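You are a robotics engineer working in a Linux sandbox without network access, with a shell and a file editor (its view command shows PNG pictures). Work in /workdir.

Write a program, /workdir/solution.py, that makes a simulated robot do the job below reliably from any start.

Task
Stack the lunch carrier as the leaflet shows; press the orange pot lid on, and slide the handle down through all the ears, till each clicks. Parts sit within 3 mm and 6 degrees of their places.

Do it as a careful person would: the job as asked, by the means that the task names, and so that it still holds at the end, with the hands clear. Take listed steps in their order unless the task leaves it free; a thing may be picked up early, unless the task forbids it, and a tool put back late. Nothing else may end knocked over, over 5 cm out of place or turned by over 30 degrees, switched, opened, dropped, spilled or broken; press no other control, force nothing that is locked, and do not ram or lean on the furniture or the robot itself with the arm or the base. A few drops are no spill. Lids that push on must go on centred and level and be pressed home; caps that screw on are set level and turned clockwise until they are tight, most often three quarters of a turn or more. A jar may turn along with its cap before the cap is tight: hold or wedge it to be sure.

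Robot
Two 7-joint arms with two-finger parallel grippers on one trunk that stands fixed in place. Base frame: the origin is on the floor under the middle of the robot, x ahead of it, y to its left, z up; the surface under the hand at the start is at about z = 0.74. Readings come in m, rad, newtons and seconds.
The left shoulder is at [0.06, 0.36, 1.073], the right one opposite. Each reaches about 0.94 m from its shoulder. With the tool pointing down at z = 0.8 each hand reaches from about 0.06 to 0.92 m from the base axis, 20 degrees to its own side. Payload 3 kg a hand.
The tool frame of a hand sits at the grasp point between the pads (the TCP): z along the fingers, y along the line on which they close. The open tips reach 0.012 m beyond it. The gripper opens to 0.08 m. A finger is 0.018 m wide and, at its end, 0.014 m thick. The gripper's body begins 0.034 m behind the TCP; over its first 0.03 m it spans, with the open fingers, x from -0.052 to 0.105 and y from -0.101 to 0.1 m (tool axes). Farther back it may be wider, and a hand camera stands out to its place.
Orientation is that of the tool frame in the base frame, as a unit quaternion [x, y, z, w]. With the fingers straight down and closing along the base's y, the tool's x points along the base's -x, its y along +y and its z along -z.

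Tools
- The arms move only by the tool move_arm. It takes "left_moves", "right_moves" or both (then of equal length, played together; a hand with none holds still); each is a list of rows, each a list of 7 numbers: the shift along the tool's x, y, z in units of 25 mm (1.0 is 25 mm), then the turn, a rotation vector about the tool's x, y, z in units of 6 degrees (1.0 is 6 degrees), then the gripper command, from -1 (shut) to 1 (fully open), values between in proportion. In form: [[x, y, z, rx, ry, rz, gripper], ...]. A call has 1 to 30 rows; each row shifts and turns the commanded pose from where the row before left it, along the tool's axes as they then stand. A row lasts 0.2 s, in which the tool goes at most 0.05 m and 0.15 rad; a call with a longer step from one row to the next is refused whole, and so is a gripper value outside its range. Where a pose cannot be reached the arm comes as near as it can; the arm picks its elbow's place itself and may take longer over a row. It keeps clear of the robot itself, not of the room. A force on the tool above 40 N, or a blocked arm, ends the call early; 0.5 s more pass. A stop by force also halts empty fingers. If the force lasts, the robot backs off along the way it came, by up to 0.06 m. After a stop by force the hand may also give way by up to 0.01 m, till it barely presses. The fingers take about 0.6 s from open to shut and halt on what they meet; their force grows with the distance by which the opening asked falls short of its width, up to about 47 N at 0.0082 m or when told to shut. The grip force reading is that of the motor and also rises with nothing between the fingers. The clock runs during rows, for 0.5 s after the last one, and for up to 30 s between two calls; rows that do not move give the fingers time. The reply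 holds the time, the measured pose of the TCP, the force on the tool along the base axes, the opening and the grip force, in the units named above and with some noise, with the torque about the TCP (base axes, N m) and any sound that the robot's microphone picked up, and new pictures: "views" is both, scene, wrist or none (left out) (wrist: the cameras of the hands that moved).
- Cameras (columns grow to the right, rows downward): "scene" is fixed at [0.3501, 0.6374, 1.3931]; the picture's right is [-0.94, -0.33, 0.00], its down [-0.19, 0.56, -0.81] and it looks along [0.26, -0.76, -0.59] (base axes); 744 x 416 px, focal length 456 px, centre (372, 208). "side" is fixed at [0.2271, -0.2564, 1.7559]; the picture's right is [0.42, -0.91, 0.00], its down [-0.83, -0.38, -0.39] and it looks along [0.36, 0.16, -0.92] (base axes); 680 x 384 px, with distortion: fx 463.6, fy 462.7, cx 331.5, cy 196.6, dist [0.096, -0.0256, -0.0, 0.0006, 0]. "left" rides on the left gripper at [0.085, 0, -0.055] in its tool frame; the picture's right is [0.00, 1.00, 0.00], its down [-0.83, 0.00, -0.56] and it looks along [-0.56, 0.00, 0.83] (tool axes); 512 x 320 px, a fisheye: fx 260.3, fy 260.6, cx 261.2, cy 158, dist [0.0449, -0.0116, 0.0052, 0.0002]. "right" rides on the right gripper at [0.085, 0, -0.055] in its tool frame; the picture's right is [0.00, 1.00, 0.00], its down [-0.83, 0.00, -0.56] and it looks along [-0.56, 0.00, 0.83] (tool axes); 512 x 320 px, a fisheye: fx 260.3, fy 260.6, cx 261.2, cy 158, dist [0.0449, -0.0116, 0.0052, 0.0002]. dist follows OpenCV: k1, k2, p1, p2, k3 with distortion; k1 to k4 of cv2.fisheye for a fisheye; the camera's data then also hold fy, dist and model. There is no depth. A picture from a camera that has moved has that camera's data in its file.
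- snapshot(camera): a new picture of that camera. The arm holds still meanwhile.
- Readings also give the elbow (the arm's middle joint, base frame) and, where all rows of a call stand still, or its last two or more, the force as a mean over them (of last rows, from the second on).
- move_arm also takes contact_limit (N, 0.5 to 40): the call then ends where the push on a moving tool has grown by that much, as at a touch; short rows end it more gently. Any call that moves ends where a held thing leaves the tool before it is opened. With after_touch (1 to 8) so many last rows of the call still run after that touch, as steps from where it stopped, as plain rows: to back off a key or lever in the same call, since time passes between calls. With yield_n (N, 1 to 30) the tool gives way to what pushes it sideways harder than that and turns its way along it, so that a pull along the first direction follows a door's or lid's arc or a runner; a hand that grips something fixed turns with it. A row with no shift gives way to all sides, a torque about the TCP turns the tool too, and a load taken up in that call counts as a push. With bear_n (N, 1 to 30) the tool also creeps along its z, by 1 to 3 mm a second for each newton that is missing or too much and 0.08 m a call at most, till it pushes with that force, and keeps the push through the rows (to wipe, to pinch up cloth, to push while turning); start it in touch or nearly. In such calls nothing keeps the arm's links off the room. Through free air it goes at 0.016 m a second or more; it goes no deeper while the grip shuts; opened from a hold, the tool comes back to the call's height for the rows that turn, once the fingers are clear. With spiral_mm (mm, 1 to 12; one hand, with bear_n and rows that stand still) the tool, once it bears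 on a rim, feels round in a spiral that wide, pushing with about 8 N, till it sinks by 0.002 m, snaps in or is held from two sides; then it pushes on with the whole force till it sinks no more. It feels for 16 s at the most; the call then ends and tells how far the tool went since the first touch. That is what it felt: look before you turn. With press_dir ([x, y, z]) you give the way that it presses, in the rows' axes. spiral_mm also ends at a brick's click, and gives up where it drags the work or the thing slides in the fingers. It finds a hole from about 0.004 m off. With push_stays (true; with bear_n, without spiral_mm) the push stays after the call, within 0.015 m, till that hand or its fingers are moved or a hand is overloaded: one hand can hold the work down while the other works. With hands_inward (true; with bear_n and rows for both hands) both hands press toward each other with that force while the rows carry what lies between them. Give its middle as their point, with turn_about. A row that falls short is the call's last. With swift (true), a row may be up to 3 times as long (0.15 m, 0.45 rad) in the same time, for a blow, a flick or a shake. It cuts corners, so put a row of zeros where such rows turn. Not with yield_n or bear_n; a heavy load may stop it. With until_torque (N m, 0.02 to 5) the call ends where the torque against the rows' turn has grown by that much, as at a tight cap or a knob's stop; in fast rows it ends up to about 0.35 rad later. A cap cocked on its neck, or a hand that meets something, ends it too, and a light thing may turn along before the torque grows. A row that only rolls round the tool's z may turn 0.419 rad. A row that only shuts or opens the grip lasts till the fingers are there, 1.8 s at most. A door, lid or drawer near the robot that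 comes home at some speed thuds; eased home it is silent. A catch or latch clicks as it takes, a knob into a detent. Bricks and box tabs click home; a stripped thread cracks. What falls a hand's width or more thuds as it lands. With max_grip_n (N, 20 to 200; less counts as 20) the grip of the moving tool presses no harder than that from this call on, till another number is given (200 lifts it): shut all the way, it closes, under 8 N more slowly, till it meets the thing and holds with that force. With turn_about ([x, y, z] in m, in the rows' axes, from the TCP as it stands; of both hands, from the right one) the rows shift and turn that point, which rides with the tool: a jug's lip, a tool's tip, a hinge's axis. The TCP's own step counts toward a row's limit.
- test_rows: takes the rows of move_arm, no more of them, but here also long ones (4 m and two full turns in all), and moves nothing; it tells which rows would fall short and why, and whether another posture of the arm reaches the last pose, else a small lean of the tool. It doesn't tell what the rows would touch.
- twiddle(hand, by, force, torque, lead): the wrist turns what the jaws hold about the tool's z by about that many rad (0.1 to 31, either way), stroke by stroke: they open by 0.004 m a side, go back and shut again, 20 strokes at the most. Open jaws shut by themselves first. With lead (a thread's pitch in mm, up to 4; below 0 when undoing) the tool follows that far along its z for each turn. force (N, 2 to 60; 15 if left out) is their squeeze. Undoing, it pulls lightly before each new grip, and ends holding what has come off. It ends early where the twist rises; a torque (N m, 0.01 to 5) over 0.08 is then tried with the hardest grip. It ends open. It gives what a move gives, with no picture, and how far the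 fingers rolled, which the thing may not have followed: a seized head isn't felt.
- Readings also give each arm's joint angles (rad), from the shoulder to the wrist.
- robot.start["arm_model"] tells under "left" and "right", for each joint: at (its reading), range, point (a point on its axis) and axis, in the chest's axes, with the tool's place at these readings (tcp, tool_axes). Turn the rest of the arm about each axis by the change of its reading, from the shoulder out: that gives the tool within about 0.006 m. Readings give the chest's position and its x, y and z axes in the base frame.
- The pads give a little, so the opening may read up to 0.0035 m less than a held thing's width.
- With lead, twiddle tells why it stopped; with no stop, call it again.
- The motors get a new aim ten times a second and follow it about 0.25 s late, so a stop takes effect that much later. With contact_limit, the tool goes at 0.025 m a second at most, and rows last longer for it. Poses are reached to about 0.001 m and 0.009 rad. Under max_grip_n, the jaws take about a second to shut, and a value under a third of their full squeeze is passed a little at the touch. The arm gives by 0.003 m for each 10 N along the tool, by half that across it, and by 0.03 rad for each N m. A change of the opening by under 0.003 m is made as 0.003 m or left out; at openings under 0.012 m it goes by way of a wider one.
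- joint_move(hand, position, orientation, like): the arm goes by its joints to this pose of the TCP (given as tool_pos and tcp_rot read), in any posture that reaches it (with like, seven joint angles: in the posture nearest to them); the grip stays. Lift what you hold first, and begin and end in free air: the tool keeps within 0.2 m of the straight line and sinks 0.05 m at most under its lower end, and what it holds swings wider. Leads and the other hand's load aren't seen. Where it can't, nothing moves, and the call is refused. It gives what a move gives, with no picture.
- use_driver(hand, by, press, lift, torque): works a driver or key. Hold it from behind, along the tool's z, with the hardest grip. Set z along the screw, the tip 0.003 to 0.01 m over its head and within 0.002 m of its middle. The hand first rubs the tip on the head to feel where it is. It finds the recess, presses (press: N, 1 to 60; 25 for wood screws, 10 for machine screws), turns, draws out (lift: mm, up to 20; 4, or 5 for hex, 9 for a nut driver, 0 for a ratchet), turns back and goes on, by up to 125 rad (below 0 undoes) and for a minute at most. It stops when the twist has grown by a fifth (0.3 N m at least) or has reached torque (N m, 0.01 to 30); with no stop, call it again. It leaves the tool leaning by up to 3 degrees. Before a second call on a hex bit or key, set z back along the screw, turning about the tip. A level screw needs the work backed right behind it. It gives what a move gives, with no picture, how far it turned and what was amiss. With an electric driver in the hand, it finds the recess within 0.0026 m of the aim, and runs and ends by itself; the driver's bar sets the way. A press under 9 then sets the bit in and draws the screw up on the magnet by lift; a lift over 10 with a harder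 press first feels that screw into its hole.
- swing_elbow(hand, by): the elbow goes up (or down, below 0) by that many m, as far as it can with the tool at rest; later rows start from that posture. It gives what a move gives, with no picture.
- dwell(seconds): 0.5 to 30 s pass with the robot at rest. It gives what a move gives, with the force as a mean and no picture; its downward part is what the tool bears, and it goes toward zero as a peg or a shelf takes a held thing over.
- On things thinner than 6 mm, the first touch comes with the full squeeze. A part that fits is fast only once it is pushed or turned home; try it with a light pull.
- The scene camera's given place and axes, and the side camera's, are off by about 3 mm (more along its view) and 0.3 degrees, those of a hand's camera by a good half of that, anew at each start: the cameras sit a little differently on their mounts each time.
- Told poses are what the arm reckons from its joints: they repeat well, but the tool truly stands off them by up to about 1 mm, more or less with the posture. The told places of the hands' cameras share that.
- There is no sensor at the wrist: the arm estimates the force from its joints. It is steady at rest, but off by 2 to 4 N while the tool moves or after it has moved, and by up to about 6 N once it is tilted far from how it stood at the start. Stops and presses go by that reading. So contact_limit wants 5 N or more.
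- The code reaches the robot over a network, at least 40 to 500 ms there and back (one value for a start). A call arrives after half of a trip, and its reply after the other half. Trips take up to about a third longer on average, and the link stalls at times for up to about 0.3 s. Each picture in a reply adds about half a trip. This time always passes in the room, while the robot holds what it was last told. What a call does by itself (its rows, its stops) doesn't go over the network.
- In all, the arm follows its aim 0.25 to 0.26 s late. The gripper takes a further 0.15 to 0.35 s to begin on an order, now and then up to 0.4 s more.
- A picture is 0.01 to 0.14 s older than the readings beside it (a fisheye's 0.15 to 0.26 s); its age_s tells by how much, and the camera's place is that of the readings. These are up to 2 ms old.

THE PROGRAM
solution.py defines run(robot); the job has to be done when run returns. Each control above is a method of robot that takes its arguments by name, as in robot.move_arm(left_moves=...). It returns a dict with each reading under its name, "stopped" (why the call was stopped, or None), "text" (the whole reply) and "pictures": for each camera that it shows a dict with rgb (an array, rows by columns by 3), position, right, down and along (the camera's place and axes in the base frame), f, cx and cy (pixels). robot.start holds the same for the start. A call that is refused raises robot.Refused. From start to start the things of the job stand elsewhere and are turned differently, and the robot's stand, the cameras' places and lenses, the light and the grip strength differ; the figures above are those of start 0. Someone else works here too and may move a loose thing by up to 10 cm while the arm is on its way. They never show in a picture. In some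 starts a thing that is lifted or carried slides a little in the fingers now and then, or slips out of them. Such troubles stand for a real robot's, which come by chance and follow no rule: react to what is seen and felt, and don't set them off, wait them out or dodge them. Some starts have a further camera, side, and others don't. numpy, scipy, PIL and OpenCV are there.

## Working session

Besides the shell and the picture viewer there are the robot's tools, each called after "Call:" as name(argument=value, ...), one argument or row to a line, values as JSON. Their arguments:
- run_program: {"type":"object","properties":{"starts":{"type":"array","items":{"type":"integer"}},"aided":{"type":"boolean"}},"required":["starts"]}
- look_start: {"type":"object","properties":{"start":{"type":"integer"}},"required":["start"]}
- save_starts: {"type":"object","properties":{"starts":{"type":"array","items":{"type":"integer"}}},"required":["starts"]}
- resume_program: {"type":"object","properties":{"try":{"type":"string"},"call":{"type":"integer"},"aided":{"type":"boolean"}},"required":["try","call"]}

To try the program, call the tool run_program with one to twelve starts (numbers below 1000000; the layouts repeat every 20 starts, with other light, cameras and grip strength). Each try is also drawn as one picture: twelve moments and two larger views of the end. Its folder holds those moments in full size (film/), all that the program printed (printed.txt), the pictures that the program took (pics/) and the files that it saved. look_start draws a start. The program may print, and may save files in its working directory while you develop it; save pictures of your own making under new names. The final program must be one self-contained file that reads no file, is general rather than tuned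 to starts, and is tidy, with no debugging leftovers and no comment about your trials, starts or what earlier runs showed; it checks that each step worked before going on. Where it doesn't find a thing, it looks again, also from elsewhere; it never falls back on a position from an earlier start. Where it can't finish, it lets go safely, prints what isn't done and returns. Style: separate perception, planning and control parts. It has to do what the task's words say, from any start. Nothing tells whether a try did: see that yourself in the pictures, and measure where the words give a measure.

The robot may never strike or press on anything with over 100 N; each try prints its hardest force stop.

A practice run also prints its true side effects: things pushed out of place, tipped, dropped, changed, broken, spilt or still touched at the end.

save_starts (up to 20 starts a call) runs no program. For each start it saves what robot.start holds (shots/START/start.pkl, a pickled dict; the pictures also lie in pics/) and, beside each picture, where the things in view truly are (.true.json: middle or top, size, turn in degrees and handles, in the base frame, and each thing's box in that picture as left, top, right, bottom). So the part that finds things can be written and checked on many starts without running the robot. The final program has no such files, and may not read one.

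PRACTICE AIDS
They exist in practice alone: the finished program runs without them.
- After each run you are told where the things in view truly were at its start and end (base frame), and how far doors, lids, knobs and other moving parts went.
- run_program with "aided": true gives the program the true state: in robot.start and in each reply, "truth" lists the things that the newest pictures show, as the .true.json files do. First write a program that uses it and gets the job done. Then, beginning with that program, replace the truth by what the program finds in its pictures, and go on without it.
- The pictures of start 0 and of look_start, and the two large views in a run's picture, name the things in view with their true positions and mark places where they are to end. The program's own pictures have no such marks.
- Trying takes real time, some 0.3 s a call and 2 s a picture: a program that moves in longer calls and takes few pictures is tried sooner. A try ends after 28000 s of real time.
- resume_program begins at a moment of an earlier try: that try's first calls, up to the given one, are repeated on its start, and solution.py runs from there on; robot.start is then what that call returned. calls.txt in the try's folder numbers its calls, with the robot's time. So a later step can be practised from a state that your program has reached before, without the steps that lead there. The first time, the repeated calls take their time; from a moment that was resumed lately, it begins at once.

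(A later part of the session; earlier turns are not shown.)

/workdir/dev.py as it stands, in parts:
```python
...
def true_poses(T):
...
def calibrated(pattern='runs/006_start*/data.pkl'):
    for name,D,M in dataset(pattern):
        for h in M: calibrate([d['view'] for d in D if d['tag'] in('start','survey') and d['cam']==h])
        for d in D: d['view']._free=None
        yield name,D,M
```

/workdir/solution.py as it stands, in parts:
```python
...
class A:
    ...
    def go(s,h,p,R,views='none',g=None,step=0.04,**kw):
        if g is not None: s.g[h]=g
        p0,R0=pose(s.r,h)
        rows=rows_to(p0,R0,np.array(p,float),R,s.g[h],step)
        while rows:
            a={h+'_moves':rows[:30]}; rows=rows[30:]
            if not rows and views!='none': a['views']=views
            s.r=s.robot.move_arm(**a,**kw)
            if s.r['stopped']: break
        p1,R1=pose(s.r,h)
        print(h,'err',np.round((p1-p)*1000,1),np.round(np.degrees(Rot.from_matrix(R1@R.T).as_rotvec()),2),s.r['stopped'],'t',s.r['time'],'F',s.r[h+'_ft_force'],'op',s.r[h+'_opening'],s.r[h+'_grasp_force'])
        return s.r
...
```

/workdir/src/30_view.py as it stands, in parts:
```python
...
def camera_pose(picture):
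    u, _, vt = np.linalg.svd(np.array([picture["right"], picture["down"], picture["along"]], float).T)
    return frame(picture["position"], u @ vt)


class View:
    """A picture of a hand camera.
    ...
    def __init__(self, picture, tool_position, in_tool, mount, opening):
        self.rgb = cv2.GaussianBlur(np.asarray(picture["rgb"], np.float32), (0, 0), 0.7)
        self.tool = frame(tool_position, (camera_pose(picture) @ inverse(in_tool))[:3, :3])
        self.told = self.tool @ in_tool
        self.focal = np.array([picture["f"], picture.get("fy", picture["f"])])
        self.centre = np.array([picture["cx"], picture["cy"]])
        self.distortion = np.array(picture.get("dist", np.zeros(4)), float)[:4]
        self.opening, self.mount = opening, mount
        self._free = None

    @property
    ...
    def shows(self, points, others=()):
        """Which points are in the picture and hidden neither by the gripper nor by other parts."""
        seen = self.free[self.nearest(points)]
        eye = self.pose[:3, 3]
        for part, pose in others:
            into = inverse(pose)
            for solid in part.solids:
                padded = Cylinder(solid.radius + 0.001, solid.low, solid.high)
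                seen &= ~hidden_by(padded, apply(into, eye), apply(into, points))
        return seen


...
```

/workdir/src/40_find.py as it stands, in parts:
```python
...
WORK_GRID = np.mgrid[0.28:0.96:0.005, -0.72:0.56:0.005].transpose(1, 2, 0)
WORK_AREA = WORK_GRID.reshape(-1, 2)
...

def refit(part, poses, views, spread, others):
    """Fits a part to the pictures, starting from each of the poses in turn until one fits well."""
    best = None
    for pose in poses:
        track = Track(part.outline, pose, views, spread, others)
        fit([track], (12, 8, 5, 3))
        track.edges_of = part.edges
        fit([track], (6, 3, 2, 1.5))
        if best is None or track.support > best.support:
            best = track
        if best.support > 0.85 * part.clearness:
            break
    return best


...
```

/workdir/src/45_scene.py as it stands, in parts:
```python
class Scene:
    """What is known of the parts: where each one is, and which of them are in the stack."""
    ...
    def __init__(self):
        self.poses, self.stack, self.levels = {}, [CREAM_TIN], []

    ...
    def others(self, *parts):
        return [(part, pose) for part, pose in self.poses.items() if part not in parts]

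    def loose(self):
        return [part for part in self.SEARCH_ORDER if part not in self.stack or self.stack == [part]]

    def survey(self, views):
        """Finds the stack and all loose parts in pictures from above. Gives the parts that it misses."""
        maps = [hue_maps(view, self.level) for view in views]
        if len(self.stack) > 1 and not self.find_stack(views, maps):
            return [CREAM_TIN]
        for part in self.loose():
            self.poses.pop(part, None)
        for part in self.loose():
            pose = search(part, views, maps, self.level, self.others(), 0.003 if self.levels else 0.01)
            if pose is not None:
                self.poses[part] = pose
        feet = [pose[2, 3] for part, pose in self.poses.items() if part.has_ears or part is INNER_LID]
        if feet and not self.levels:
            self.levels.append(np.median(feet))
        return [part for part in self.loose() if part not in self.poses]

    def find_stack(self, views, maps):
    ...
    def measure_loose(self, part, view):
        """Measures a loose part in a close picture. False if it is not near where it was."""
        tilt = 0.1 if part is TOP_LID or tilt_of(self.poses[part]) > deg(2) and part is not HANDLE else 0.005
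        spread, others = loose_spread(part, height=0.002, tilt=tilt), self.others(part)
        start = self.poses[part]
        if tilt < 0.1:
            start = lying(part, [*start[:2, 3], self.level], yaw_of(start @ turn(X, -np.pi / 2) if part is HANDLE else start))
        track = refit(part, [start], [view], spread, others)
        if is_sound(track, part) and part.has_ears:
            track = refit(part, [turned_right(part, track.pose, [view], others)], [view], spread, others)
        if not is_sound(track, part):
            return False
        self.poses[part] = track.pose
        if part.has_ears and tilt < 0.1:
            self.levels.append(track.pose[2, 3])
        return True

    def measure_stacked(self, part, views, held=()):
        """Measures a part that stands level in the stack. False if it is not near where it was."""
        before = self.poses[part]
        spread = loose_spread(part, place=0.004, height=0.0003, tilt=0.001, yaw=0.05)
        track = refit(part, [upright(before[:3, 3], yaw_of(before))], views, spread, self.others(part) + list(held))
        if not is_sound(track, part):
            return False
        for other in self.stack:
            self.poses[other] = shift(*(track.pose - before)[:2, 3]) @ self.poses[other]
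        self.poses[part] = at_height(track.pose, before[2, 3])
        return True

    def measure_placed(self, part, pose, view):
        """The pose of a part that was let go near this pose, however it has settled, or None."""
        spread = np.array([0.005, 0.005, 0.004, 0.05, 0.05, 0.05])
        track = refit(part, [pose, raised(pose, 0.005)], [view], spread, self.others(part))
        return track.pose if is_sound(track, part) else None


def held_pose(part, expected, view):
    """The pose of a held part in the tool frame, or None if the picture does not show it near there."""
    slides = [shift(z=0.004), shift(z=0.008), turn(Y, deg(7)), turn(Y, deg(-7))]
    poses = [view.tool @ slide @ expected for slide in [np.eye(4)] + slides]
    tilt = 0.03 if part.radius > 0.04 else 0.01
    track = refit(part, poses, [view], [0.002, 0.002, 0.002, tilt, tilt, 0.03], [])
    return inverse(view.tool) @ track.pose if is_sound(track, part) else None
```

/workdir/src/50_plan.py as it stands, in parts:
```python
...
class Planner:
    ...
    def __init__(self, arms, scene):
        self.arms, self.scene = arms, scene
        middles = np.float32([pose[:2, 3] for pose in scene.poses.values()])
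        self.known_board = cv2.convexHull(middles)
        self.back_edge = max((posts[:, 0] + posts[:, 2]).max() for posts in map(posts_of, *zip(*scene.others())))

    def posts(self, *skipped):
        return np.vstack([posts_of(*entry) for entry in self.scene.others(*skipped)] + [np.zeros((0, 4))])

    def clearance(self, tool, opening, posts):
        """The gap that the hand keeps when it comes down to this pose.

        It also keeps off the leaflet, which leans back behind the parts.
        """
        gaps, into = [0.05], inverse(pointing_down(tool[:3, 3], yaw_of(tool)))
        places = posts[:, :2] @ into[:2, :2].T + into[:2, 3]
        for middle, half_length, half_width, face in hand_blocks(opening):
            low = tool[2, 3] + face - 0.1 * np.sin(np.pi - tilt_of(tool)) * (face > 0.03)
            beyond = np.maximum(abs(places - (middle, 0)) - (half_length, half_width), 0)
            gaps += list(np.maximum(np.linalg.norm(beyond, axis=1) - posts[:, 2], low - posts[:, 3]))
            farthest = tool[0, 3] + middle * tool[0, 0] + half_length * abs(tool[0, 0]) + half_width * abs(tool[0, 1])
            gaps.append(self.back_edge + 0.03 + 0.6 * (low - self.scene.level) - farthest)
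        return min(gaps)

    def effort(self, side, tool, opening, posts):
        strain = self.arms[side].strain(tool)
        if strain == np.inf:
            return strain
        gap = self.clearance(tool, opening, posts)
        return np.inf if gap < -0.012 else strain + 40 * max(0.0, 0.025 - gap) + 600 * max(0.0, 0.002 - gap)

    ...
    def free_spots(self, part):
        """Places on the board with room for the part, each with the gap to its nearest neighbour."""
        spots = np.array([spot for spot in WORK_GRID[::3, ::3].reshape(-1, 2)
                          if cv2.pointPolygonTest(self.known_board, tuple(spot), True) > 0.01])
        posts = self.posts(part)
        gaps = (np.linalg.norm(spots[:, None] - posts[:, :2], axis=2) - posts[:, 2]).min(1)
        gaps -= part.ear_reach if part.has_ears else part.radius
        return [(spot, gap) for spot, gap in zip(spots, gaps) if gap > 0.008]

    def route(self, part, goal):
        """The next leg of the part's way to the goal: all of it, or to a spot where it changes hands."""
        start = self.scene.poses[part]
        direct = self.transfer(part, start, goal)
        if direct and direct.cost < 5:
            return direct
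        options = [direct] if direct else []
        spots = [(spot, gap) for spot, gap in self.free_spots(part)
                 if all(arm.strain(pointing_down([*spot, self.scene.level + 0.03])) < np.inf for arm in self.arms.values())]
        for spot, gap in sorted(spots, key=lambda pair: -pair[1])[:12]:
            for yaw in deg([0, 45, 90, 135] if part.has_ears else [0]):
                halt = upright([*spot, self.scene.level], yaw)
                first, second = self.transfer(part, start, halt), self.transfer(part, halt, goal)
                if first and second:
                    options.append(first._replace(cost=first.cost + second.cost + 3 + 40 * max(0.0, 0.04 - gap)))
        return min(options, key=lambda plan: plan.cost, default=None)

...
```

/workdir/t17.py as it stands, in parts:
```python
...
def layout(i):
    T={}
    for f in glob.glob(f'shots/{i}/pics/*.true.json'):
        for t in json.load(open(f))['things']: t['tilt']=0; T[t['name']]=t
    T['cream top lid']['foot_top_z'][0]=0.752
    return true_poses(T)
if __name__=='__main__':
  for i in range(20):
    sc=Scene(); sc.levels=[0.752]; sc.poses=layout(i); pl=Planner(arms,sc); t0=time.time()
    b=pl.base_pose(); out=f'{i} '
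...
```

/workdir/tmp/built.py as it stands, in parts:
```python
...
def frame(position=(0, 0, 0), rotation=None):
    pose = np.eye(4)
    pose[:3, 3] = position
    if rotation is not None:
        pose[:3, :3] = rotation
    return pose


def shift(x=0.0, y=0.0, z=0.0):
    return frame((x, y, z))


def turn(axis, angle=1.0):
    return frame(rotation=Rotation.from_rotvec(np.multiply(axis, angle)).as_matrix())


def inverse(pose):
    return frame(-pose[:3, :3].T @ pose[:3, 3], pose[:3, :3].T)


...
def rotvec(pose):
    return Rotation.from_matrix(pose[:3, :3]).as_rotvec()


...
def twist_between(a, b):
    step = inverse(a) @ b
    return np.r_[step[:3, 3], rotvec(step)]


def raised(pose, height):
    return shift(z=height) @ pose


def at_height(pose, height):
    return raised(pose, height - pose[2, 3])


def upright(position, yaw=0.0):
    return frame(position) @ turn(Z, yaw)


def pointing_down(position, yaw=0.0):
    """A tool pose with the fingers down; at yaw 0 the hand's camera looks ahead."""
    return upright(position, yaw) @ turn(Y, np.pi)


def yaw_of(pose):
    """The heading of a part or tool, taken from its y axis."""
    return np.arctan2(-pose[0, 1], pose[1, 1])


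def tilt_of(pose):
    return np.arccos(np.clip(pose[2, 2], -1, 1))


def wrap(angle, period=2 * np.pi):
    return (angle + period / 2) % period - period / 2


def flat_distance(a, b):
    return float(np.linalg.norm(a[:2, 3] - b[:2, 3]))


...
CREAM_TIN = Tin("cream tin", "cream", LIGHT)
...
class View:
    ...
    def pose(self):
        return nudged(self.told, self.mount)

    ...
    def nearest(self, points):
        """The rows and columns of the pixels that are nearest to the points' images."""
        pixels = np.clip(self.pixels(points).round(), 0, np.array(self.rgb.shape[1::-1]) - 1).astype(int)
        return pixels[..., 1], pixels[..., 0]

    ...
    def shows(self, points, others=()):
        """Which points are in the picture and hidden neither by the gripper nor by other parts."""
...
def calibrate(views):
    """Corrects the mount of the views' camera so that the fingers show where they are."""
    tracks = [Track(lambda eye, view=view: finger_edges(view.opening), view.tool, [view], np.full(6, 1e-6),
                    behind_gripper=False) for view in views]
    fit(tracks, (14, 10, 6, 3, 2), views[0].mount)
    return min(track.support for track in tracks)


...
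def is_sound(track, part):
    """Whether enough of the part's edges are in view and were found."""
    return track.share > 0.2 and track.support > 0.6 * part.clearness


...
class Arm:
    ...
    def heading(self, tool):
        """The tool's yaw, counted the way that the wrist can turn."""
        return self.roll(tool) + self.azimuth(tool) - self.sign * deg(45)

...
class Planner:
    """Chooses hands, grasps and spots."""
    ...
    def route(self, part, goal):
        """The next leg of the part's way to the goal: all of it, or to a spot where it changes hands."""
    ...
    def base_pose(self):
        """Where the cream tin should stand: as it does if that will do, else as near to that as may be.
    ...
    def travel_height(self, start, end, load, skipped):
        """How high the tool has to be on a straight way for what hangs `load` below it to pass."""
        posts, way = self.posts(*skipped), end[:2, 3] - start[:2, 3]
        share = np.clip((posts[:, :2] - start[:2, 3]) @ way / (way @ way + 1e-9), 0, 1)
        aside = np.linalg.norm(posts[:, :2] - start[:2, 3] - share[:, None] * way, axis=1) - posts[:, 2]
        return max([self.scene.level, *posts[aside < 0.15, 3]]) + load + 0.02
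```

```bash
cd /workdir && python - <<'E'
s=open('src/40_find.py').read()
s=s.replace('''def refit(''','''def board_outline(views, maps, level, parts):
    """The corners of the board: of the patch of its colour on and round which the parts stand."""
    points = np.column_stack([WORK_AREA, np.full(len(WORK_AREA), level)])
    votes = sum(view.shows(points, parts) * (2 * hues["board"][view.nearest(points)] - 1)
                for view, hues in zip(views, maps))
    middles = cv2.convexHull(np.float32([pose[:2, 3] for _, pose in parts]))
    inside = np.array([cv2.pointPolygonTest(middles, tuple(spot), True) for spot in WORK_AREA])
    cells = ((votes > 0) & (inside > -0.14)).reshape(WORK_GRID.shape[:2]).astype(np.uint8)
    labels = cv2.connectedComponents(cv2.morphologyEx(cells, cv2.MORPH_OPEN, np.ones((4, 4))))[1].ravel()
    on_board = np.isin(labels, labels[(inside > 0.01) & (labels > 0)])
    return cv2.convexHull(np.vstack([np.float32(WORK_AREA[on_board]), middles[:, 0]]))


def refit(''')
open('src/40_find.py','w').write(s)
s=open('src/45_scene.py').read()
s=s.replace("self.poses, self.stack, self.levels = {}, [CREAM_TIN], []","self.poses, self.stack, self.levels, self.board = {}, [CREAM_TIN], [], None")
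s=s.replace('''        return [part for part in self.loose() if part not in self.poses]
''','''        missing = [part for part in self.loose() if part not in self.poses]
        if self.board is None and not missing:
            self.board = board_outline(views, maps, self.level, self.others())
        return missing
''')
open('src/45_scene.py','w').write(s)
s=open('src/50_plan.py').read()
a=s.index("        middles = np.float32"); b=s.index("    def posts(")
s=s[:a]+"\n"+s[b:]
s=s.replace("self.back_edge + 0.03 + 0.6","self.scene.board[:, 0, 0].max() + 0.02 + 0.6")
s=s.replace('''        spots = np.array([spot for spot in WORK_GRID[::3, ::3].reshape(-1, 2)
                          if cv2.pointPolygonTest(self.known_board, tuple(spot), True) > 0.01])''','''        spots = np.array([spot for spot in WORK_GRID[::2, ::2].reshape(-1, 2)
                          if cv2.pointPolygonTest(self.scene.board, tuple(spot), True) > part.radius])''')
s=s.replace("gap < -0.012","gap < -0.02")
s=s.replace("for spot, gap in sorted(spots, key=lambda pair: -pair[1])[:12]:","for spot, gap in sorted(spots, key=lambda pair: -pair[1])[:60:4]:")
open('src/50_plan.py','w').write(s)
s=open('t17.py').read()
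s=s.replace("    return true_poses(T)","    b=np.array(T['grey work board']['centre'][:2]); return true_poses(T),np.float32([b+k for k in ((.165,.425),(.165,-.425),(-.165,-.425),(-.165,.425))])[:,None]").replace("sc.poses=layout(i)","sc.poses,sc.board=layout(i)")
open('t17.py','w').write(s)
E
python t17.py
cat > t18.py <<'E'
from dev import *
import time
for name,D,M in calibrated():
    S=[d for d in D if d['tag']=='survey']; V=[d['view'] for d in S]; sc=Scene(); t0=time.time()
    miss=sc.survey(V); b=np.array(S[0]['truth']['grey work board']['centre'][:2])
    print(name,miss,round(sc.level*1000,1),(sc.board[:,0].min(0)-b)*1000,(sc.board[:,0].max(0)-b)*1000,np.array([np.linalg.norm((sc.poses[p]-T)[:3,3])*1000 for p,T in S[0]['poses'].items()]),f'{time.time()-t0:.0f}s',flush=True)
E
python t18.py
```

```text
0 base 14mm r0.3 | green r0.3(70,-25) | yello l3.0(-3,-15) r0.0(15,10) | red t r0.2(56,-35) | samba r0.1(-16,10) | orang r0.7(32,10) | cream r0.0(30,10) 0.8s
1  | green r0.4(70,-30) | yello l0.5(0,-25) | red t r0.3(65,-30) | samba r0.2(-32,5) | orang r0.1(38,5) | cream r0.3(23,5) 0.1s
2 base 16mm r0.4 | green r0.3(59,-35) | yello r0.0(29,10) | red t r0.0(23,5) | samba r0.1(35,10) | orang r0.5(-11,10) | cream r0.0(30,10) 0.2s
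3 base 32mm r0.5 | green r0.3(60,-35) | yello l0.7(-15,-20) | red t r0.3(63,-35) | samba r0.4(-32,10) | orang r0.1(30,10) | cream r0.0(35,10) 0.2s
4 base 0mm r0.8 | green r2.5(-50,35) | yello l5.5(-6,-15) r1.6(-15,10) | red t r0.0(19,5) | samba r0.3(11,10) | orang r0.4(54,10) | cream l3.4(5,-15) r0.3(30,10) 1.4s
5 base 21mm r1.0 | green l1.9(-39,-135) | yello l13.4(16,-60) r5.5(-60,10) | red t r1.3(-49,35) | samba r0.7(-39,10) | orang r0.7(38,10) | cream l3.5(-8,-15) r0.5(15,10) 1.1s
6 base 0mm r0.4 | green r0.5(-59,25) | yello l4.1(-14,15) r0.9(15,10) | red t r0.3(61,-35) | samba r0.0(14,10) | orang r0.1(20,10) | cream r0.5(24,10) 0.7s
7 base 0mm l0.2 | green r0.5(60,-35) | yello l0.0(4,-20) | red t r0.0(28,15) | samba l0.0(-22,-20) | orang r0.0(14,10) | cream l0.0(-3,-20) 0.2s
8  | green r0.3(69,-26) | yello l1.1(-1,-21) | red t r0.1(7,-6) | samba r0.1(44,9) | orang r0.0(16,9) | cream r0.8(28,9) 0.1s
9 base 0mm r0.3 | green r0.3(60,-35) | yello l3.0(-1,-15) r0.0(15,10) | red t r0.1(-5,35) | samba r0.1(0,10) | orang r0.0(15,10) | cream r0.0(21,10) 0.8s
10 base 0mm l0.3 | green l0.3(40,-55) | yello l0.0(15,-20) | red t r0.3(70,-25) | samba l0.0(-21,-20) | orang r0.0(15,10) | cream l0.0(-1,-20) 0.2s
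11 base 0mm r0.6 | green r0.3(70,-25) | yello l3.0(-0,-15) r0.0(15,10) | red t r0.2(64,-25) | samba r0.0(14,10) | orang r0.0(18,10) | cream r1.1(32,10) 0.8s
12 base 18mm l0.0 | green r0.3(60,-35) | yello l0.1(-15,-20) | red t l0.0(-36,-15) | samba l0.7(-52,-20) | orang r0.4(21,10) | cream r0.0(28,10) 0.2s
13 base 0mm r0.2 | green r0.3(60,-35) | yello l3.5(0,0) r0.5(-0,10) | red t r0.1(-2,25) | samba r0.0(15,10) | orang r0.2(60,10) | cream l3.0(-6,-15) r0.0(30,10) 1.4s
14 base 0mm r0.5 | green r0.4(71,-25) | yello l4.2(-15,0) r0.9(15,10) | red t r0.2(60,-15) | samba r0.5(17,10) | orang r0.0(2,10) | cream r0.0(23,10) 0.7s
15 base 25mm r0.0 | green r0.3(-34,45) | yello l0.9(-13,-20) | red t r0.3(67,-25) | samba r0.4(1,10) | orang r0.0(17,10) | cream r0.1(21,10) 0.2s
16 base 0mm r0.6 | green r1.0(59,-35) | yello l3.7(-1,-30) r0.7(45,10) | red t r0.3(-24,45) | samba r0.3(-41,10) | orang r0.0(3,10) | cream r0.0(26,10) 0.7s
17 base 6mm r0.5 | green r0.4(-40,45) | yello l3.8(0,15) r0.7(15,10) | red t r0.2(-16,45) | samba r0.0(10,10) | orang r0.3(63,10) | cream r0.0(24,10) 0.7s
18 base 0mm r0.4 | green r0.0(12,5) | yello l0.8(-15,-20) | red t l0.0(-19,-5) | samba r0.3(-41,10) | orang r0.2(50,10) | cream r0.0(28,10) 0.2s
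19 base 40mm r0.6 | green r0.4(-36,45) | yello l0.4(-0,-20) | red t r0.2(63,-15) | samba r0.3(-17,10) | orang r0.0(19,10) | cream l0.5(-8,-20) 0.2s
006_start20 [] 751.4 [-165. -363.] [175. 432.] [1.65 1.12 2.65 1.67 2.06 2.24 1.49 4.63] 14s
006_start21 [] 752.9 [-160. -362.] [175. 433.] [2.9  1.45 2.45 2.45 3.   1.93 1.86 2.73] 12s
006_start22 [] 752.2 [-165. -366.] [175. 429.] [ 1.28  1.56  2.02  1.64  2.03  1.87  1.91 10.74] 13s
006_start23 [] 750.9 [-165. -365.] [170.   437.59] [1.48 2.77 1.89 3.6  1.84 2.31 2.83] 17s
006_start24 [] 756.3 [-162. -362.] [168. 428.] [4.47 5.79 8.63 4.85 5.75 2.39 2.76 5.96] 14s
006_start25 [] 752.9 [-167. -364.] [168. 431.] [2.52 2.41 2.49 3.09 3.57 2.77 1.91 2.53] 20s
006_start26 [] 752.5 [-173. -364.] [172. 431.] [1.97 1.79 2.2  1.7  2.72 2.63 1.27 2.44] 13s
006_start27 [] 751.4 [-165. -365.] [170. 430.] [2.51 1.58 0.58 3.34 3.5  0.84 3.9  2.6 ] 11s
006_start28 [] 752.9 [-158. -362.] [177. 428.] [1.15 2.69 1.9  0.67 2.14 1.46 0.75 3.2 ] 11s
006_start29 [] 751.9 [-160. -365.] [175. 430.] [2.43 1.72 0.74 0.48 2.11 1.4  2.06 3.28] 13s
006_start32 [] 753.6 [-160. -360.] [170. 435.] [2.74 2.41 2.08 1.16 2.11 3.79 6.34 4.04] 16s
006_start34 [] 755.9 [-166. -365.] [174. 430.] [3.52 4.72 4.52 3.13 4.33 2.21 1.22 4.2 ] 17s
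```

```bash
cd /workdir && python - <<'E'
s=open('src/30_view.py').read()
s=s.replace('''        self.opening, self.mount = opening, mount
''','''        self.opening, self.mount = opening, mount
        self.load = []  # what the hand holds in this picture, with its pose
''')
s=s.replace("        for part, pose in others:\n            into = inverse(pose)","        for part, pose in [*others, *self.load]:\n            into = inverse(pose)")
open('src/30_view.py','w').write(s)
s=open('src/45_scene.py').read()
s=s.replace("def measure_stacked(self, part, views, held=()):","def measure_stacked(self, part, views):").replace("self.others(part) + list(held))","self.others(part))")
s=s.replace('''    return inverse(view.tool) @ track.pose if is_sound(track, part) else None
''','''    if not is_sound(track, part):
        return None
    view.load = [(part, track.pose)]
    return inverse(view.tool) @ track.pose
''')
open('src/45_scene.py','w').write(s)
E
cat > src/60_hand.py <<'E'


# =============================================================================
# Control
# =============================================================================

class Setback(Exception):
    """A step did not go as planned; it can be tried again after a new look."""


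class Hand:
    """One arm with its gripper and camera."""

    def __init__(self, robot, side):
        self.robot, self.side = robot, side
        self.arm = Arm(side, np.add(robot.start["chest position"], robot.start["arm_model"][side]["point"][1]))
        self.read(robot.start)
        self.in_tool, self.mount = inverse(self.pose) @ camera_pose(robot.start["pictures"][side]), np.zeros(6)
        self.asked, self.clicked, self.parked = 0.08, False, False
        self.part = self.grasp = self.held = None  # what it holds, how, and that part's pose in the tool frame

    def read(self, reply):
        self.reply = reply
        turned = Rotation.from_quat(reply[self.side + "_tcp_rot"]).as_matrix()
        self.pose = frame(reply[self.side + "_tool_pos"], turned)
        self.opening = reply[self.side + "_opening"]
        self.lift_force = reply[self.side + "_ft_force"][2]

    def send(self, twists, **options):
        """Plays the twists as rows. Gives the reason if they were cut short."""
        rows = [[*map(float, np.r_[twist[:3] / 0.025, twist[3:] / deg(6)]), self.asked / 0.04 - 1] for twist in twists]
        self.parked = False
        for first in range(0, len(rows), 30):
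            try:
                self.read(self.robot.move_arm(**{self.side + "_moves": rows[first:first + 30]}, **options))
            except self.robot.Refused as refusal:
                raise Setback(f"a move was refused ({refusal})")
            self.clicked |= "click" in self.reply["text"]
            if self.part and (self.opening < 0.4 * self.grasp.width or "left the tool" in str(self.reply["stopped"])):
                lost, self.part = self.part, None
                raise Setback(f"the {lost} slipped out of the fingers")
            if self.reply["stopped"]:
                return self.reply["stopped"]
        return None

    def twists_to(self, target, step):
        """Even steps along a straight line, with the yaw changing the way that the wrist can turn."""
        start, (yaw_from, yaw_to) = self.pose, (self.arm.heading(self.pose), self.arm.heading(target))
        upright_from, upright_to = turn(Z, -yaw_from) @ start, turn(Z, -yaw_to) @ target
        lean, way = rotvec(inverse(upright_from) @ upright_to), target[:3, 3] - start[:3, 3]
        angle = np.hypot(yaw_to - yaw_from, np.linalg.norm(lean))
        count = int(max(np.linalg.norm(way) / step, angle / min(0.13, 5 * step))) + 1
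        poses = [frame(start[:3, 3] + s * way,
                       (turn(Z, yaw_from + s * (yaw_to - yaw_from)) @ upright_from @ turn(lean, s))[:3, :3])
                 for s in np.linspace(0, 1, count + 1)]
        return [twist_between(a, b) for a, b in zip(poses, poses[1:])]

    def move(self, target, step=None):
        """Goes through free air to the target, at `step` metres a row."""
        stopped = self.send(self.twists_to(target, step or (0.025 if self.part else 0.04)))
        miss = twist_between(self.pose, target)
        if stopped or np.linalg.norm(miss[:3]) > 0.012 or np.linalg.norm(miss[3:]) > deg(4):
            raise Setback(f"the {self.side} arm did not get where it was sent ({stopped})")

    def feel(self, target, step=0.002, limit=6):
        """Goes slowly towards the target. True if it touched something on the way."""
        return bool(self.send(self.twists_to(target, step), contact_limit=limit))

    def rise(self, height):
        if self.pose[2, 3] < height - 0.003:
            self.move(at_height(self.pose, height))

    def travel(self, target, height):
        """Goes up to the height, across, and down to the target."""
        self.rise(height)
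        self.move(at_height(target, max(height, target[2, 3])))
        if target[2, 3] < height - 0.003:
            self.move(target)

    def wait(self, rows, **options):
        return self.send([np.zeros(6)] * rows, **options)

    def open(self, opening):
        self.asked, self.part = opening, None
        self.wait(1)

    def shut(self, force=FULL_GRIP):
        self.asked = 0.0
        self.wait(1, max_grip_n=force)

    def look(self):
        self.wait(2, views="wrist")
        view = View(self.reply["pictures"][self.side], self.pose[:3, 3], self.in_tool, self.mount, self.opening)
        self.pose = view.tool
        return view

    def look_at_load(self):
        """A picture, in which the held part's pose in the hand is measured anew."""
        view = self.look()
        held = held_pose(self.part, self.held, view)
        if held is None:
            raise Setback(f"the {self.part} does not sit in the hand as it should")
        self.held = held
        return view

    def tool_for(self, goal):
        """The tool pose that brings the held part to the goal."""
        return goal @ inverse(self.held)

    def park(self):
        if not self.parked:
            self.rise(1.02)
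            self.move(pointing_down(self.arm.shoulder + (0.32, self.arm.sign * 0.17, 0.01)))
            self.parked = True
E
cat > src/70_job.py <<'E'


# Where the cameras stand for a survey: two distances ahead, and the sides of left and right.
SURVEYS = [((0.52, 0.68), (0.17, -0.27)), ((0.60, 0.44), (0.04, -0.40)), ((0.56, 0.70), (0.30, -0.15))]


def agree(a, b, distance, angle=np.pi):
    """Whether two poses of a part lie this close in place, and in yaw up to a half turn."""
    return np.linalg.norm(a[:3, 3] - b[:3, 3]) < distance and abs(a[:3, 0] @ b[:3, 0]) > np.cos(min(angle, np.pi / 2))


class Job:
    """The steps of the leaflet, and what to do when one of them goes wrong."""

    def __init__(self, robot):
        self.hands = {side: Hand(robot, side) for side in ("left", "right")}
        self.scene = Scene()
        self.planner = Planner({side: hand.arm for side, hand in self.hands.items()}, self.scene)
        self.calibrated = False

    def use(self, side):
        """Gives one hand, with the other out of its way."""
        for hand in self.hands.values():
            if hand.side != side:
                hand.park()
        return self.hands[side]

    # ---- Looking --------------------------------------------------------------------------

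    def survey(self):
        """Finds all parts from above; from other places, too, if one is missing."""
        for distances, sides in SURVEYS:
            for hand in self.hands.values():
                if self.calibrated:
                    hand.park()
                hand.open(0.08)
            views = []
            for x in distances:
                for hand, y in zip(self.hands.values(), sides):
                    attitude = pointing_down((0, 0, 0)) @ turn(Y, deg(25))
                    hand.move(shift(x, y, 1.15) @ attitude @ shift(*-hand.in_tool[:3, 3]))
                    views.append(hand.look())
            if not self.calibrated:
                calibrate(views[0::2])
                calibrate(views[1::2])
                self.calibrated = True
            missing = self.scene.survey(views)
            if not missing:
                return
        raise Setback("not found: " + ", ".join(map(str, missing)))

    # ---- Taking and leaving ---------------------------------------------------------------

    def go_over(self, hand, tool, load=0.012):
        skipped = [hand.part] if hand.part else []
        hand.travel(tool, self.planner.travel_height(hand.pose, tool, load, skipped))

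    def approach(self, part, plan_for):
        """Brings a hand over the part and measures it there. Gives the plan that fits what is seen."""
        for _ in range(3):
            before, plan = self.scene.poses[part], plan_for()
            if plan is None:
                raise Setback(f"no way to take the {part}")
            hand = self.use(plan.side)
            hand.asked = plan.grasp.open_to
            self.go_over(hand, raised(before @ plan.grasp.pose, 0.07))
            if not self.scene.measure_loose(part, hand.look()):
                raise Setback(f"the {part} is not where it was")
            if agree(before, self.scene.poses[part], 0.015, deg(8)):
                return hand, plan
        raise Setback(f"the {part} does not stand still")

    def take(self, hand, part, grasp):
        """Closes on a part that the hand is over, and lifts it clear."""
        before = self.scene.poses[part]
        hand.move(before @ grasp.pose @ shift(z=-0.03))
        if not self.scene.measure_loose(part, hand.look()) or not agree(before, self.scene.poses[part], 0.005, deg(4)):
            raise Setback(f"the {part} has moved")
        tool = self.scene.poses[part] @ grasp.pose
        hand.move(tool @ shift(z=-0.026))
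        if hand.feel(tool, step=0.004) and not agree(hand.pose, tool, 0.003):
            raise Setback(f"the hand met something on its way to the {part}")
        hand.shut(grasp.force)
        hand.wait(2)
        if abs(hand.opening - grasp.width) > max(0.0018, 0.15 * grasp.width):
            hand.open(grasp.open_to)
            raise Setback(f"the fingers missed the {part}")
        hand.part, hand.grasp, hand.held = part, grasp, inverse(hand.pose) @ self.scene.poses.pop(part)
        hand.move(raised(hand.pose, 0.025), step=0.01)
        hand.look_at_load()

    def carry(self, hand, goal, gap):
        """Brings the held part to hang the gap over the goal."""
        load = hand.pose[2, 3] - (hand.pose @ hand.held)[2, 3]
        self.go_over(hand, hand.tool_for(raised(goal, gap)), load)

    def let_go(self, hand):
        """Opens and draws back. Gives the pose at which the part was left."""
        left_at = hand.pose @ hand.held
        hand.open(hand.grasp.let_go)
        hand.move(raised(hand.pose, 0.05), step=0.015)
        return left_at

    def set_down(self, hand, goal):
        """Stands the held part on the board."""
        part = hand.part
        self.carry(hand, goal, 0.012)
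        hand.look_at_load()
        hand.feel(hand.tool_for(raised(goal, -0.005)))
        if abs((hand.pose @ hand.held)[2, 3] - goal[2, 3]) > 0.006:
            raise Setback(f"something is in the way of the {part}")
        self.scene.poses[part] = self.let_go(hand)
        if not self.scene.measure_loose(part, hand.look()):
            raise Setback(f"the {part} is not where it was put")

    # ---- Stacking -------------------------------------------------------------------------

    def seat_of(self, part, like=None):
        """The part's pose in the stack; of those that will do, the one that is turned most like `like`."""
        seat = SEATS[part]
        support = self.scene.poses[seat.support]
        yaw = yaw_of(support)
        if like is not None:
            yaw = yaw_of(like) + (wrap(yaw - yaw_of(like), np.pi) if part.has_ears else 0.0)
        return upright(support[:3, 3] + seat.height * Z, yaw)

    def is_seated(self, part, pose):
        seat = self.seat_of(part, pose)
        high = pose[2, 3] - seat[2, 3]
        small = part.radius < 0.04
        return (flat_distance(pose, seat) < 0.0025 and high < (0.006 if small else 0.002)
                and tilt_of(pose) < deg(6 if small else 2) and abs(wrap(yaw_of(pose) - yaw_of(seat))) < deg(2.5))

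    def line_up(self, hand, goal, views):
        """Steers the held part, by eye, until it hangs true just over the rim that takes it."""
        part, seat = hand.part, SEATS[hand.part]
        for turn_number in range(6):
            views = views[:1] + [hand.look_at_load()]
            if not self.scene.measure_stacked(seat.support, views):
                raise Setback(f"the {seat.support} is not where it was")
            goal = self.seat_of(part, goal)
            over = raised(goal, seat.entry - seat.height + 0.005)
            miss = twist_between(over, hand.pose @ hand.held)
            if np.hypot(*miss[:2]) < 0.0004 and abs(miss[2]) < 0.002 and np.linalg.norm(miss[3:]) < deg(0.8):
                break
            hand.move(hand.tool_for(over), step=0.01)
        return goal, views

    def put_in_stack(self, hand, goal):
        part, seat, views = hand.part, SEATS[hand.part], []
        self.carry(hand, goal, Tin.height + self.scene.poses[RED_TIN if part.radius < 0.04 else seat.support][2, 3]
                   - goal[2, 3] + 0.02)
        for _ in range(4):
            goal, views = self.line_up(hand, goal, views)
            hand.feel(hand.tool_for(raised(goal, -0.004)))
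            hand.look_at_load()
            if self.is_seated(part, hand.pose @ hand.held):
                break
            hand.move(raised(hand.pose, seat.entry - seat.height + 0.008), step=0.01)
        else:
            raise Setback(f"the {part} does not go into its seat")
        self.scene.poses[part] = left_at = self.let_go(hand)
        pose = self.scene.measure_placed(part, left_at, hand.look())
        if pose is None or not self.is_seated(part, pose):
            raise Setback(f"the {part} did not stay in its seat")
        self.scene.poses[part] = at_height(upright(pose[:3, 3], yaw_of(pose)), goal[2, 3])
        self.scene.stack.append(part)

    def stack(self, part):
        """Brings a round part into the stack, by way of the board if it has to change hands."""
        for _ in range(3):
            hand, plan = self.approach(part, lambda: self.planner.route(part, self.seat_of(part)))
            self.take(hand, part, plan.grasp)
            if flat_distance(plan.goal, self.seat_of(part)) < 0.02:
                return self.put_in_stack(hand, plan.goal)
            self.set_down(hand, plan.goal)
        raise Setback(f"the {part} does not get to the stack")

    def ready_base(self):
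        """Measures the cream tin, and stands it better if the later steps need that."""
        def plan_for():
            return self.planner.route(CREAM_TIN, self.planner.base_pose() if self.planner.base_pose() is not None
                                      else self.scene.poses[CREAM_TIN])

        for _ in range(3):
            hand, plan = self.approach(CREAM_TIN, plan_for)
            if self.planner.base_pose() is None:
                return
            self.take(hand, CREAM_TIN, plan.grasp)
            self.set_down(hand, plan.goal)
            if flat_distance(plan.goal, self.scene.poses[CREAM_TIN]) < 0.01:
                return

    def press(self, hand, spot, yaw, most=45):
        """Presses down on a spot with the shut fingertips, harder and harder, until it clicks."""
        tool = pointing_down(spot + 0.011 * Z, yaw)
        hand.shut()
        hand.move(raised(tool, 0.012))
        hand.move(raised(tool, 0.008))
        hand.clicked = False
        hand.feel(raised(tool, -0.03))
        print("touch", hand.pose[2, 3] - tool[2, 3], hand.lift_force, hand.clicked)
        for _ in range(16):
            if hand.clicked:
                break
            stopped = hand.send([np.array([0, 0, 0.0005, 0, 0, 0])] * 3)
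            print("push %.1f %.1f" % (1000 * (hand.pose[2, 3] - tool[2, 3]), hand.lift_force), hand.clicked, stopped)
            if stopped:
                break
        hand.move(raised(tool, 0.05), step=0.015)
        return hand.clicked

    def press_pot_lid(self):
        hand = next(hand for hand in self.hands.values() if not hand.parked)
        if not self.press(hand, self.scene.poses[POT_LID][:3, 3] + POT_LID.height * Z, yaw_of(hand.pose)):
            raise Setback("the pot lid did not click")


def run(robot):
    job = Job(robot)
    job.survey()
    job.ready_base()
    for part in SEATS:
        job.stack(part)
        if part is POT_LID:
            job.press_pot_lid()
    for hand in job.hands.values():
        hand.park()
E
cat > hooks.py <<'E'


# ---- dev hooks ----
import pickle, sys, traceback
np.set_printoptions(precision=1, suppress=True, linewidth=200)
LOG = []
def log(*a): LOG.append(" ".join(str(x) for x in a))
class Recorder:
    def __init__(s, robot): s.robot = robot; s.start = robot.start; s.Refused = robot.Refused; s.calls = []
    def __getattr__(s, name):
        def call(**k):
            r = getattr(s.robot, name)(**k)
            s.calls.append((name, k, {**r, "pictures": {c: {a: b for a, b in p.items() if a != "rgb"} for c, p in r.get("pictures", {}).items()}}))
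            heard = [l for l in r["text"].splitlines() if "heard" in l]
            if r.get("stopped") or heard: log("   #%d" % len(s.calls), str(r.get("stopped"))[:70], *heard)
            return r
        return call
REC = [None]
def ncall(): return len(REC[0].calls)
def _wrap(cls, name, after=None, before=None):
    f = getattr(cls, name)
    def g(*a, **k):
        if before: before(*a)
        r = f(*a, **k)
        if after: after(r, *a)
        return r
    setattr(cls, name, g)
def tw(t): return np.r_[t[:3] * 1000, np.degrees(t[3:])]
TRACKS = []
_refit = refit
def refit(part, poses, views, *a):
    t = _refit(part, poses, views, *a); TRACKS.append((ncall(), part, t, views[-1].load))
    log("     fit #%d" % ncall(), part, "sup %.2f sh %.2f" % (t.support, t.share), "d", tw(twist_between(poses[0], t.pose)), "z %.1f" % (t.pose[2, 3] * 1000)); return t
for _n in ("survey", "ready_base", "stack", "take", "set_down", "put_in_stack", "press", "fit_handle", "recover"):
    if hasattr(Job, _n): _wrap(Job, _n, before=lambda s, *a, n=_n: log("#%d" % ncall(), n, *[getattr(x, "side", x) for x in a if isinstance(x, (Hand, RoundPart, Handle))]))
_wrap(Job, "is_seated", lambda r, s, part, pose: log("   seated?", r, tw(twist_between(s.seat_of(part, pose), pose))))
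_wrap(Hand, "feel", lambda r, s, t, *a: log("   feel #%d" % ncall(), r, tw(twist_between(t, s.pose)), "F", s.reply[s.side + "_ft_force"]))
_wrap(Hand, "shut", lambda r, s, *a: log("   shut", s.opening, s.reply[s.side + "_grasp_force"]))
_wrap(Scene, "survey", lambda r, s, v: log("   found level %.1f" % (s.level * 1000), "missing", r))
_print = print
def print(*a): log("PRINT", *a); _print(*a)
_run = run
def run(robot):
    REC[0] = rec = Recorder(robot)
    try: _run(rec)
    except Exception as e:
        log(traceback.format_exc()); _print("EXC", repr(e), "at call", ncall())
    if not getattr(robot, "replay", False):
        open("log.txt", "w").write("\n".join(LOG) + "\n"); pickle.dump((robot.start, rec.calls), open("rec.pkl", "wb"))
E
cat > build.sh <<'E'
#!/bin/sh
cd /workdir; if [ "$1" = final ]; then cat src/*.py > solution.py; else cat src/*.py hooks.py $1 > solution.py; fi; python -c "import solution"
E
chmod +x build.sh; ./build.sh
```

```text
(no output)
```

Call:
run_program(
  starts=[1],
  aided=true,
)

```text
start 1: the program ran to its end; ended at 10 s after 7 calls; force stops 0; side effects: none; picture: runs/008_start1/film.png
truly, at the start (base frame, m): cream rice tin middle [0.656, -0.118, 0.779], turned -10.0 degrees; green vegetable tin middle [0.646, 0.122, 0.779], turned -90.0 degrees; yellow inner lid middle [0.647, 0.277, 0.761], turned -90.0 degrees; red tempeh tin middle [0.468, 0.104, 0.779], turned -95.0 degrees; sambal pot middle [0.531, -0.029, 0.766], turned 118.0 degrees; cream top lid middle [0.442, 0.287, 0.768], turned 143.0 degrees; orange pot lid middle [0.492, -0.159, 0.757], turned 143.0 degrees; strap handle middle [0.569, -0.308, 0.76], turned -90.0 degrees; lunch carrier leaflet middle [0.911, 0.154, 0.873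], turned -94.0 degrees; grey work board middle [0.56, -0.078, 0.746], turned -90.0 degrees
truly, at the end (base frame, m): cream rice tin middle [0.656, -0.118, 0.779], turned -10.0 degrees; green vegetable tin middle [0.646, 0.122, 0.779], turned -90.0 degrees; yellow inner lid middle [0.647, 0.277, 0.761], turned -90.0 degrees; red tempeh tin middle [0.468, 0.104, 0.779], turned -95.0 degrees; sambal pot middle [0.531, -0.029, 0.766], turned 118.0 degrees; cream top lid middle [0.442, 0.287, 0.768], turned 143.0 degrees; orange pot lid middle [0.492, -0.159, 0.757], turned 143.0 degrees; strap handle middle [0.569, -0.308, 0.76], turned -90.0 degrees; lunch carrier leaflet middle [0.911, 0.154, 0.873], turned -94.0 degrees; grey work board middle [0.56, -0.078, 0.746], turned -90.0 degrees
EXC Setback('the left arm did not get where it was sent (None)') at call 7
```

```bash
cd /workdir && python - <<'E'
import pickle
s,c=pickle.load(open('runs/008_start1/rec.pkl','rb'))
for n,k,r in c: print({a:(len(b),b[0]) if 'moves' in a else b for a,b in k.items()}, r['left_tool_pos'],r['left_tcp_rot'],r['left_joint angles'])
print(c[-1][2]['text'])
E
```

```text
Traceback (most recent call last):
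  File "<stdin>", line 2, in <module>
FileNotFoundError: [Errno 2] No such file or directory: 'runs/008_start1/rec.pkl'
```

```bash
cd /workdir && ls runs/008_start1 && cat runs/008_start1/printed.txt runs/008_start1/calls.txt
```

```text
calls.txt
film
film.png
pics
printed.txt
solution.py
EXC Setback('the left arm did not get where it was sent (None)') at call 7
1 1.4 s move_arm
2 2.3 s move_arm
3 4.1 s move_arm
4 5.2 s move_arm
5 7.0 s move_arm
6 8.1 s move_arm
7 10.1 s move_arm
```

```bash
cd /workdir && sed -i 's/if not getattr(robot, "replay", False):/if type(robot).__name__ != "Replay":/' hooks.py && ./build.sh && cat runs/008_start1/pics/00[46]*.json | head -40
```

```text
{"position": [0.5193, 0.1702, 1.1502], "right": [0.0012, 1.0, -0.0017], "down": [0.9872, -0.001, 0.1593], "along": [0.1593, -0.0019, -0.9872], "f": 260.3, "cx": 261.2, "cy": 158.0, "fy": 260.6, "dist": [0.0449, -0.0116, 0.0052, 0.0002], "model": "fisheye", "age_s": 0.204}
```

Call:
run_program(
  starts=[1],
  aided=true,
)

```text
start 1: the program ran to its end; ended at 10 s after 7 calls; force stops 0; side effects: none; picture: runs/009_start1/film.png
truly, at the start (base frame, m): cream rice tin middle [0.656, -0.118, 0.779], turned -10.0 degrees; green vegetable tin middle [0.646, 0.122, 0.779], turned -90.0 degrees; yellow inner lid middle [0.647, 0.277, 0.761], turned -90.0 degrees; red tempeh tin middle [0.468, 0.104, 0.779], turned -95.0 degrees; sambal pot middle [0.531, -0.029, 0.766], turned 118.0 degrees; cream top lid middle [0.442, 0.287, 0.768], turned 143.0 degrees; orange pot lid middle [0.492, -0.159, 0.757], turned 143.0 degrees; strap handle middle [0.569, -0.308, 0.76], turned -90.0 degrees; lunch carrier leaflet middle [0.911, 0.154, 0.873], turned -94.0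 degrees; grey work board middle [0.56, -0.078, 0.746], turned -90.0 degrees
truly, at the end (base frame, m): cream rice tin middle [0.656, -0.118, 0.779], turned -10.0 degrees; green vegetable tin middle [0.646, 0.122, 0.779], turned -90.0 degrees; yellow inner lid middle [0.647, 0.277, 0.761], turned -90.0 degrees; red tempeh tin middle [0.468, 0.104, 0.779], turned -95.0 degrees; sambal pot middle [0.531, -0.029, 0.766], turned 118.0 degrees; cream top lid middle [0.442, 0.287, 0.768], turned 143.0 degrees; orange pot lid middle [0.492, -0.159, 0.757], turned 143.0 degrees; strap handle middle [0.569, -0.308, 0.76], turned -90.0 degrees; lunch carrier leaflet middle [0.911, 0.154, 0.873], turned -94.0 degrees; grey work board middle [0.56, -0.078, 0.746], turned -90.0 degrees
EXC Setback('the left arm did not get where it was sent (None)') at call 7
```

```bash
cd /workdir && python - <<'E'
import pickle
s,c=pickle.load(open('runs/009_start1/rec.pkl','rb'))
for n,k,r in c: print({a:(len(b),[round(x,2) for x in b[0]]) if 'moves' in a else b for a,b in k.items()}, r['left_tool_pos'],r['left_tcp_rot'],r['left_joint angles'])
print(c[-1][2]['text'])
E
```

```text
{'left_moves': (1, [0.0, 0.0, 0.0, 0.0, 0.0, 0.0, 1.0])} [0.6004, 0.2279, 1.038] [0.0, 1.0, 0.0, 0.0] [0.164, 0.058, 0.077, 2.086, -0.005, 0.998, 0.243]
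{'right_moves': (1, [0.0, 0.0, 0.0, 0.0, 0.0, 0.0, 1.0])} [0.6004, 0.2279, 1.038] [0.0, 1.0, 0.0, 0.0] [0.164, 0.058, 0.077, 2.086, -0.005, 0.998, 0.243]
{'left_moves': (4, [0.27, -0.57, -0.26, -0.0, 1.04, -0.0, 1.0])} [0.5727, 0.1703, 1.0636] [0.001, 0.976, -0.001, -0.217] [0.199, 0.267, 0.12, 1.695, 0.103, 1.597, 0.3]
{'left_moves': (2, [0.0, 0.0, 0.0, 0.0, 0.0, 0.0, 1.0]), 'views': 'wrist'} [0.5726, 0.1704, 1.0638] [0.0, 0.976, -0.001, -0.217] [0.199, 0.267, 0.12, 1.695, 0.103, 1.597, 0.3]
{'right_moves': (4, [0.42, 0.4, 0.08, 0.0, 1.04, 0.0, 1.0])} [0.5727, 0.1705, 1.0637] [0.0, 0.976, -0.001, -0.217] [0.199, 0.267, 0.12, 1.695, 0.103, 1.597, 0.3]
{'right_moves': (2, [0.0, 0.0, 0.0, 0.0, 0.0, 0.0, 1.0]), 'views': 'wrist'} [0.5726, 0.1704, 1.0637] [0.0, 0.976, -0.001, -0.217] [0.199, 0.267, 0.12, 1.695, 0.103, 1.597, 0.3]
{'left_moves': (5, [-1.17, -0.0, -0.55, -0.0, -0.0, -0.0, 1.0])} [0.716, 0.1707, 1.0638] [0.0, 0.976, -0.001, -0.217] [0.213, 0.998, 0.096, 0.496, 0.044, 2.068, 0.295]
time: 10.3
left_tool_pos: [0.716, 0.1707, 1.0638]
left_tcp_rot: [0.0, 0.976, -0.001, -0.217]
left_ft_force: [1.3, 0.4, 0.2]
left_ft_torque: [-0.11, 0.08, 0.0]
left_opening: 0.08
left_grasp_force: 0.2
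left_joint angles: [0.213, 0.998, 0.096, 0.496, 0.044, 2.068, 0.295]
left_elbow: [0.361, 0.287, 1.1749]
left hand out of reach, approached as far as the arm can: row 5 (row 5: the arm is stretched; short by 0.018 m and 0.0 rad)
right_tool_pos: [0.5737, -0.2697, 1.0647]
right_tcp_rot: [0.001, 0.977, 0.0, -0.214]
right_ft_force: [-0.8, -1.4, -0.3]
right_ft_torque: [0.1, -0.04, 0.37]
right_opening: 0.08
right_grasp_force: 0.2
right_joint angles: [0.112, 0.195, 0.042, 1.787, 0.056, 1.587, 0.143]
right_elbow: [0.2011, -0.341, 1.367]
left joints allow a turn about the tool's z of: [4.014, -1.745]
chest position: [-0.0, -0.0, 1.0729]
chest axes: [[1.0, 0.0, 0.0], [0.0, 1.0, 0.0], [0.0, 0.0, 1.0]]
```

```bash
cd /workdir && python - <<'E'
s=open('src/70_job.py').read()
s=s.replace('''# Where the cameras stand for a survey: two distances ahead, and the sides of left and right.
SURVEYS = [((0.52, 0.68), (0.17, -0.27)), ((0.60, 0.44), (0.04, -0.40)), ((0.56, 0.70), (0.30, -0.15))]''','''# Where the cameras stand for a survey: two distances ahead, and the y of the left and the right one.
SURVEYS = [((0.49, 0.62), (0.17, -0.27)), ((0.42, 0.56), (0.04, -0.40)), ((0.52, 0.64), (0.30, -0.15))]''')
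s=s.replace('''            for x in distances:
''','''            for x, lean in zip(distances, deg([25, 15])):
''').replace("turn(Y, deg(25))","turn(Y, lean)")
open('src/70_job.py','w').write(s)
E
./build.sh
```

```text
(no output)
```

Call:
run_program(
  starts=[1],
  aided=true,
)

```text
start 1: the program ran to its end; ended at 36 s after 13 calls; force stops 0; side effects: none; picture: runs/010_start1/film.png
truly, at the start (base frame, m): cream rice tin middle [0.656, -0.118, 0.779], turned -10.0 degrees; green vegetable tin middle [0.646, 0.122, 0.779], turned -90.0 degrees; yellow inner lid middle [0.647, 0.277, 0.761], turned -90.0 degrees; red tempeh tin middle [0.468, 0.104, 0.779], turned -95.0 degrees; sambal pot middle [0.531, -0.029, 0.766], turned 118.0 degrees; cream top lid middle [0.442, 0.287, 0.768], turned 143.0 degrees; orange pot lid middle [0.492, -0.159, 0.757], turned 143.0 degrees; strap handle middle [0.569, -0.308, 0.76], turned -90.0 degrees; lunch carrier leaflet middle [0.911, 0.154, 0.873], turned -94.0 degrees; grey work board middle [0.56, -0.078, 0.746], turned -90.0 degrees
truly, at the end (base frame, m): cream rice tin middle [0.658, -0.031, 0.779], turned -10.0 degrees; green vegetable tin middle [0.646, 0.122, 0.779], turned -90.0 degrees; yellow inner lid middle [0.647, 0.277, 0.761], turned -90.0 degrees; red tempeh tin middle [0.468, 0.104, 0.779], turned -95.0 degrees; sambal pot middle [0.531, -0.029, 0.766], turned 118.0 degrees; cream top lid middle [0.442, 0.287, 0.768], turned 143.0 degrees; orange pot lid middle [0.492, -0.159, 0.757], turned 143.0 degrees; strap handle middle [0.569, -0.308, 0.76], turned -90.0 degrees; grey work board middle [0.56, -0.078, 0.746], turned -90.0 degrees; lunch carrier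 leaflet middle [0.911, 0.154, 0.873], turned -94.0 degrees
EXC Setback('the cream tin is not where it was') at call 13
```

```bash
cd /workdir && cat runs/010_start1/log.txt
```

```text
#0 survey
   found level 752.7 missing []
#10 ready_base
     fit #13 cream tin sup 0.05 sh 0.94 d [ 1.7  3.8  0.  -0.  -0.   1.7] z 752.7
Traceback (most recent call last):
  File "solution.py", line 1395, in run
    try: _run(rec)
         ~~~~^^^^^
  File "solution.py", line 1344, in run
    job.ready_base()
    ~~~~~~~~~~~~~~^^
  File "solution.py", line 1374, in g
    r = f(*a, **k)
  File "solution.py", line 1308, in ready_base
    hand, plan = self.approach(CREAM_TIN, plan_for)
                 ~~~~~~~~~~~~~^^^^^^^^^^^^^^^^^^^^^
  File "solution.py", line 1190, in approach
    raise Setback(f"the {part} is not where it was")
<run_path>.Setback: the cream tin is not where it was
```

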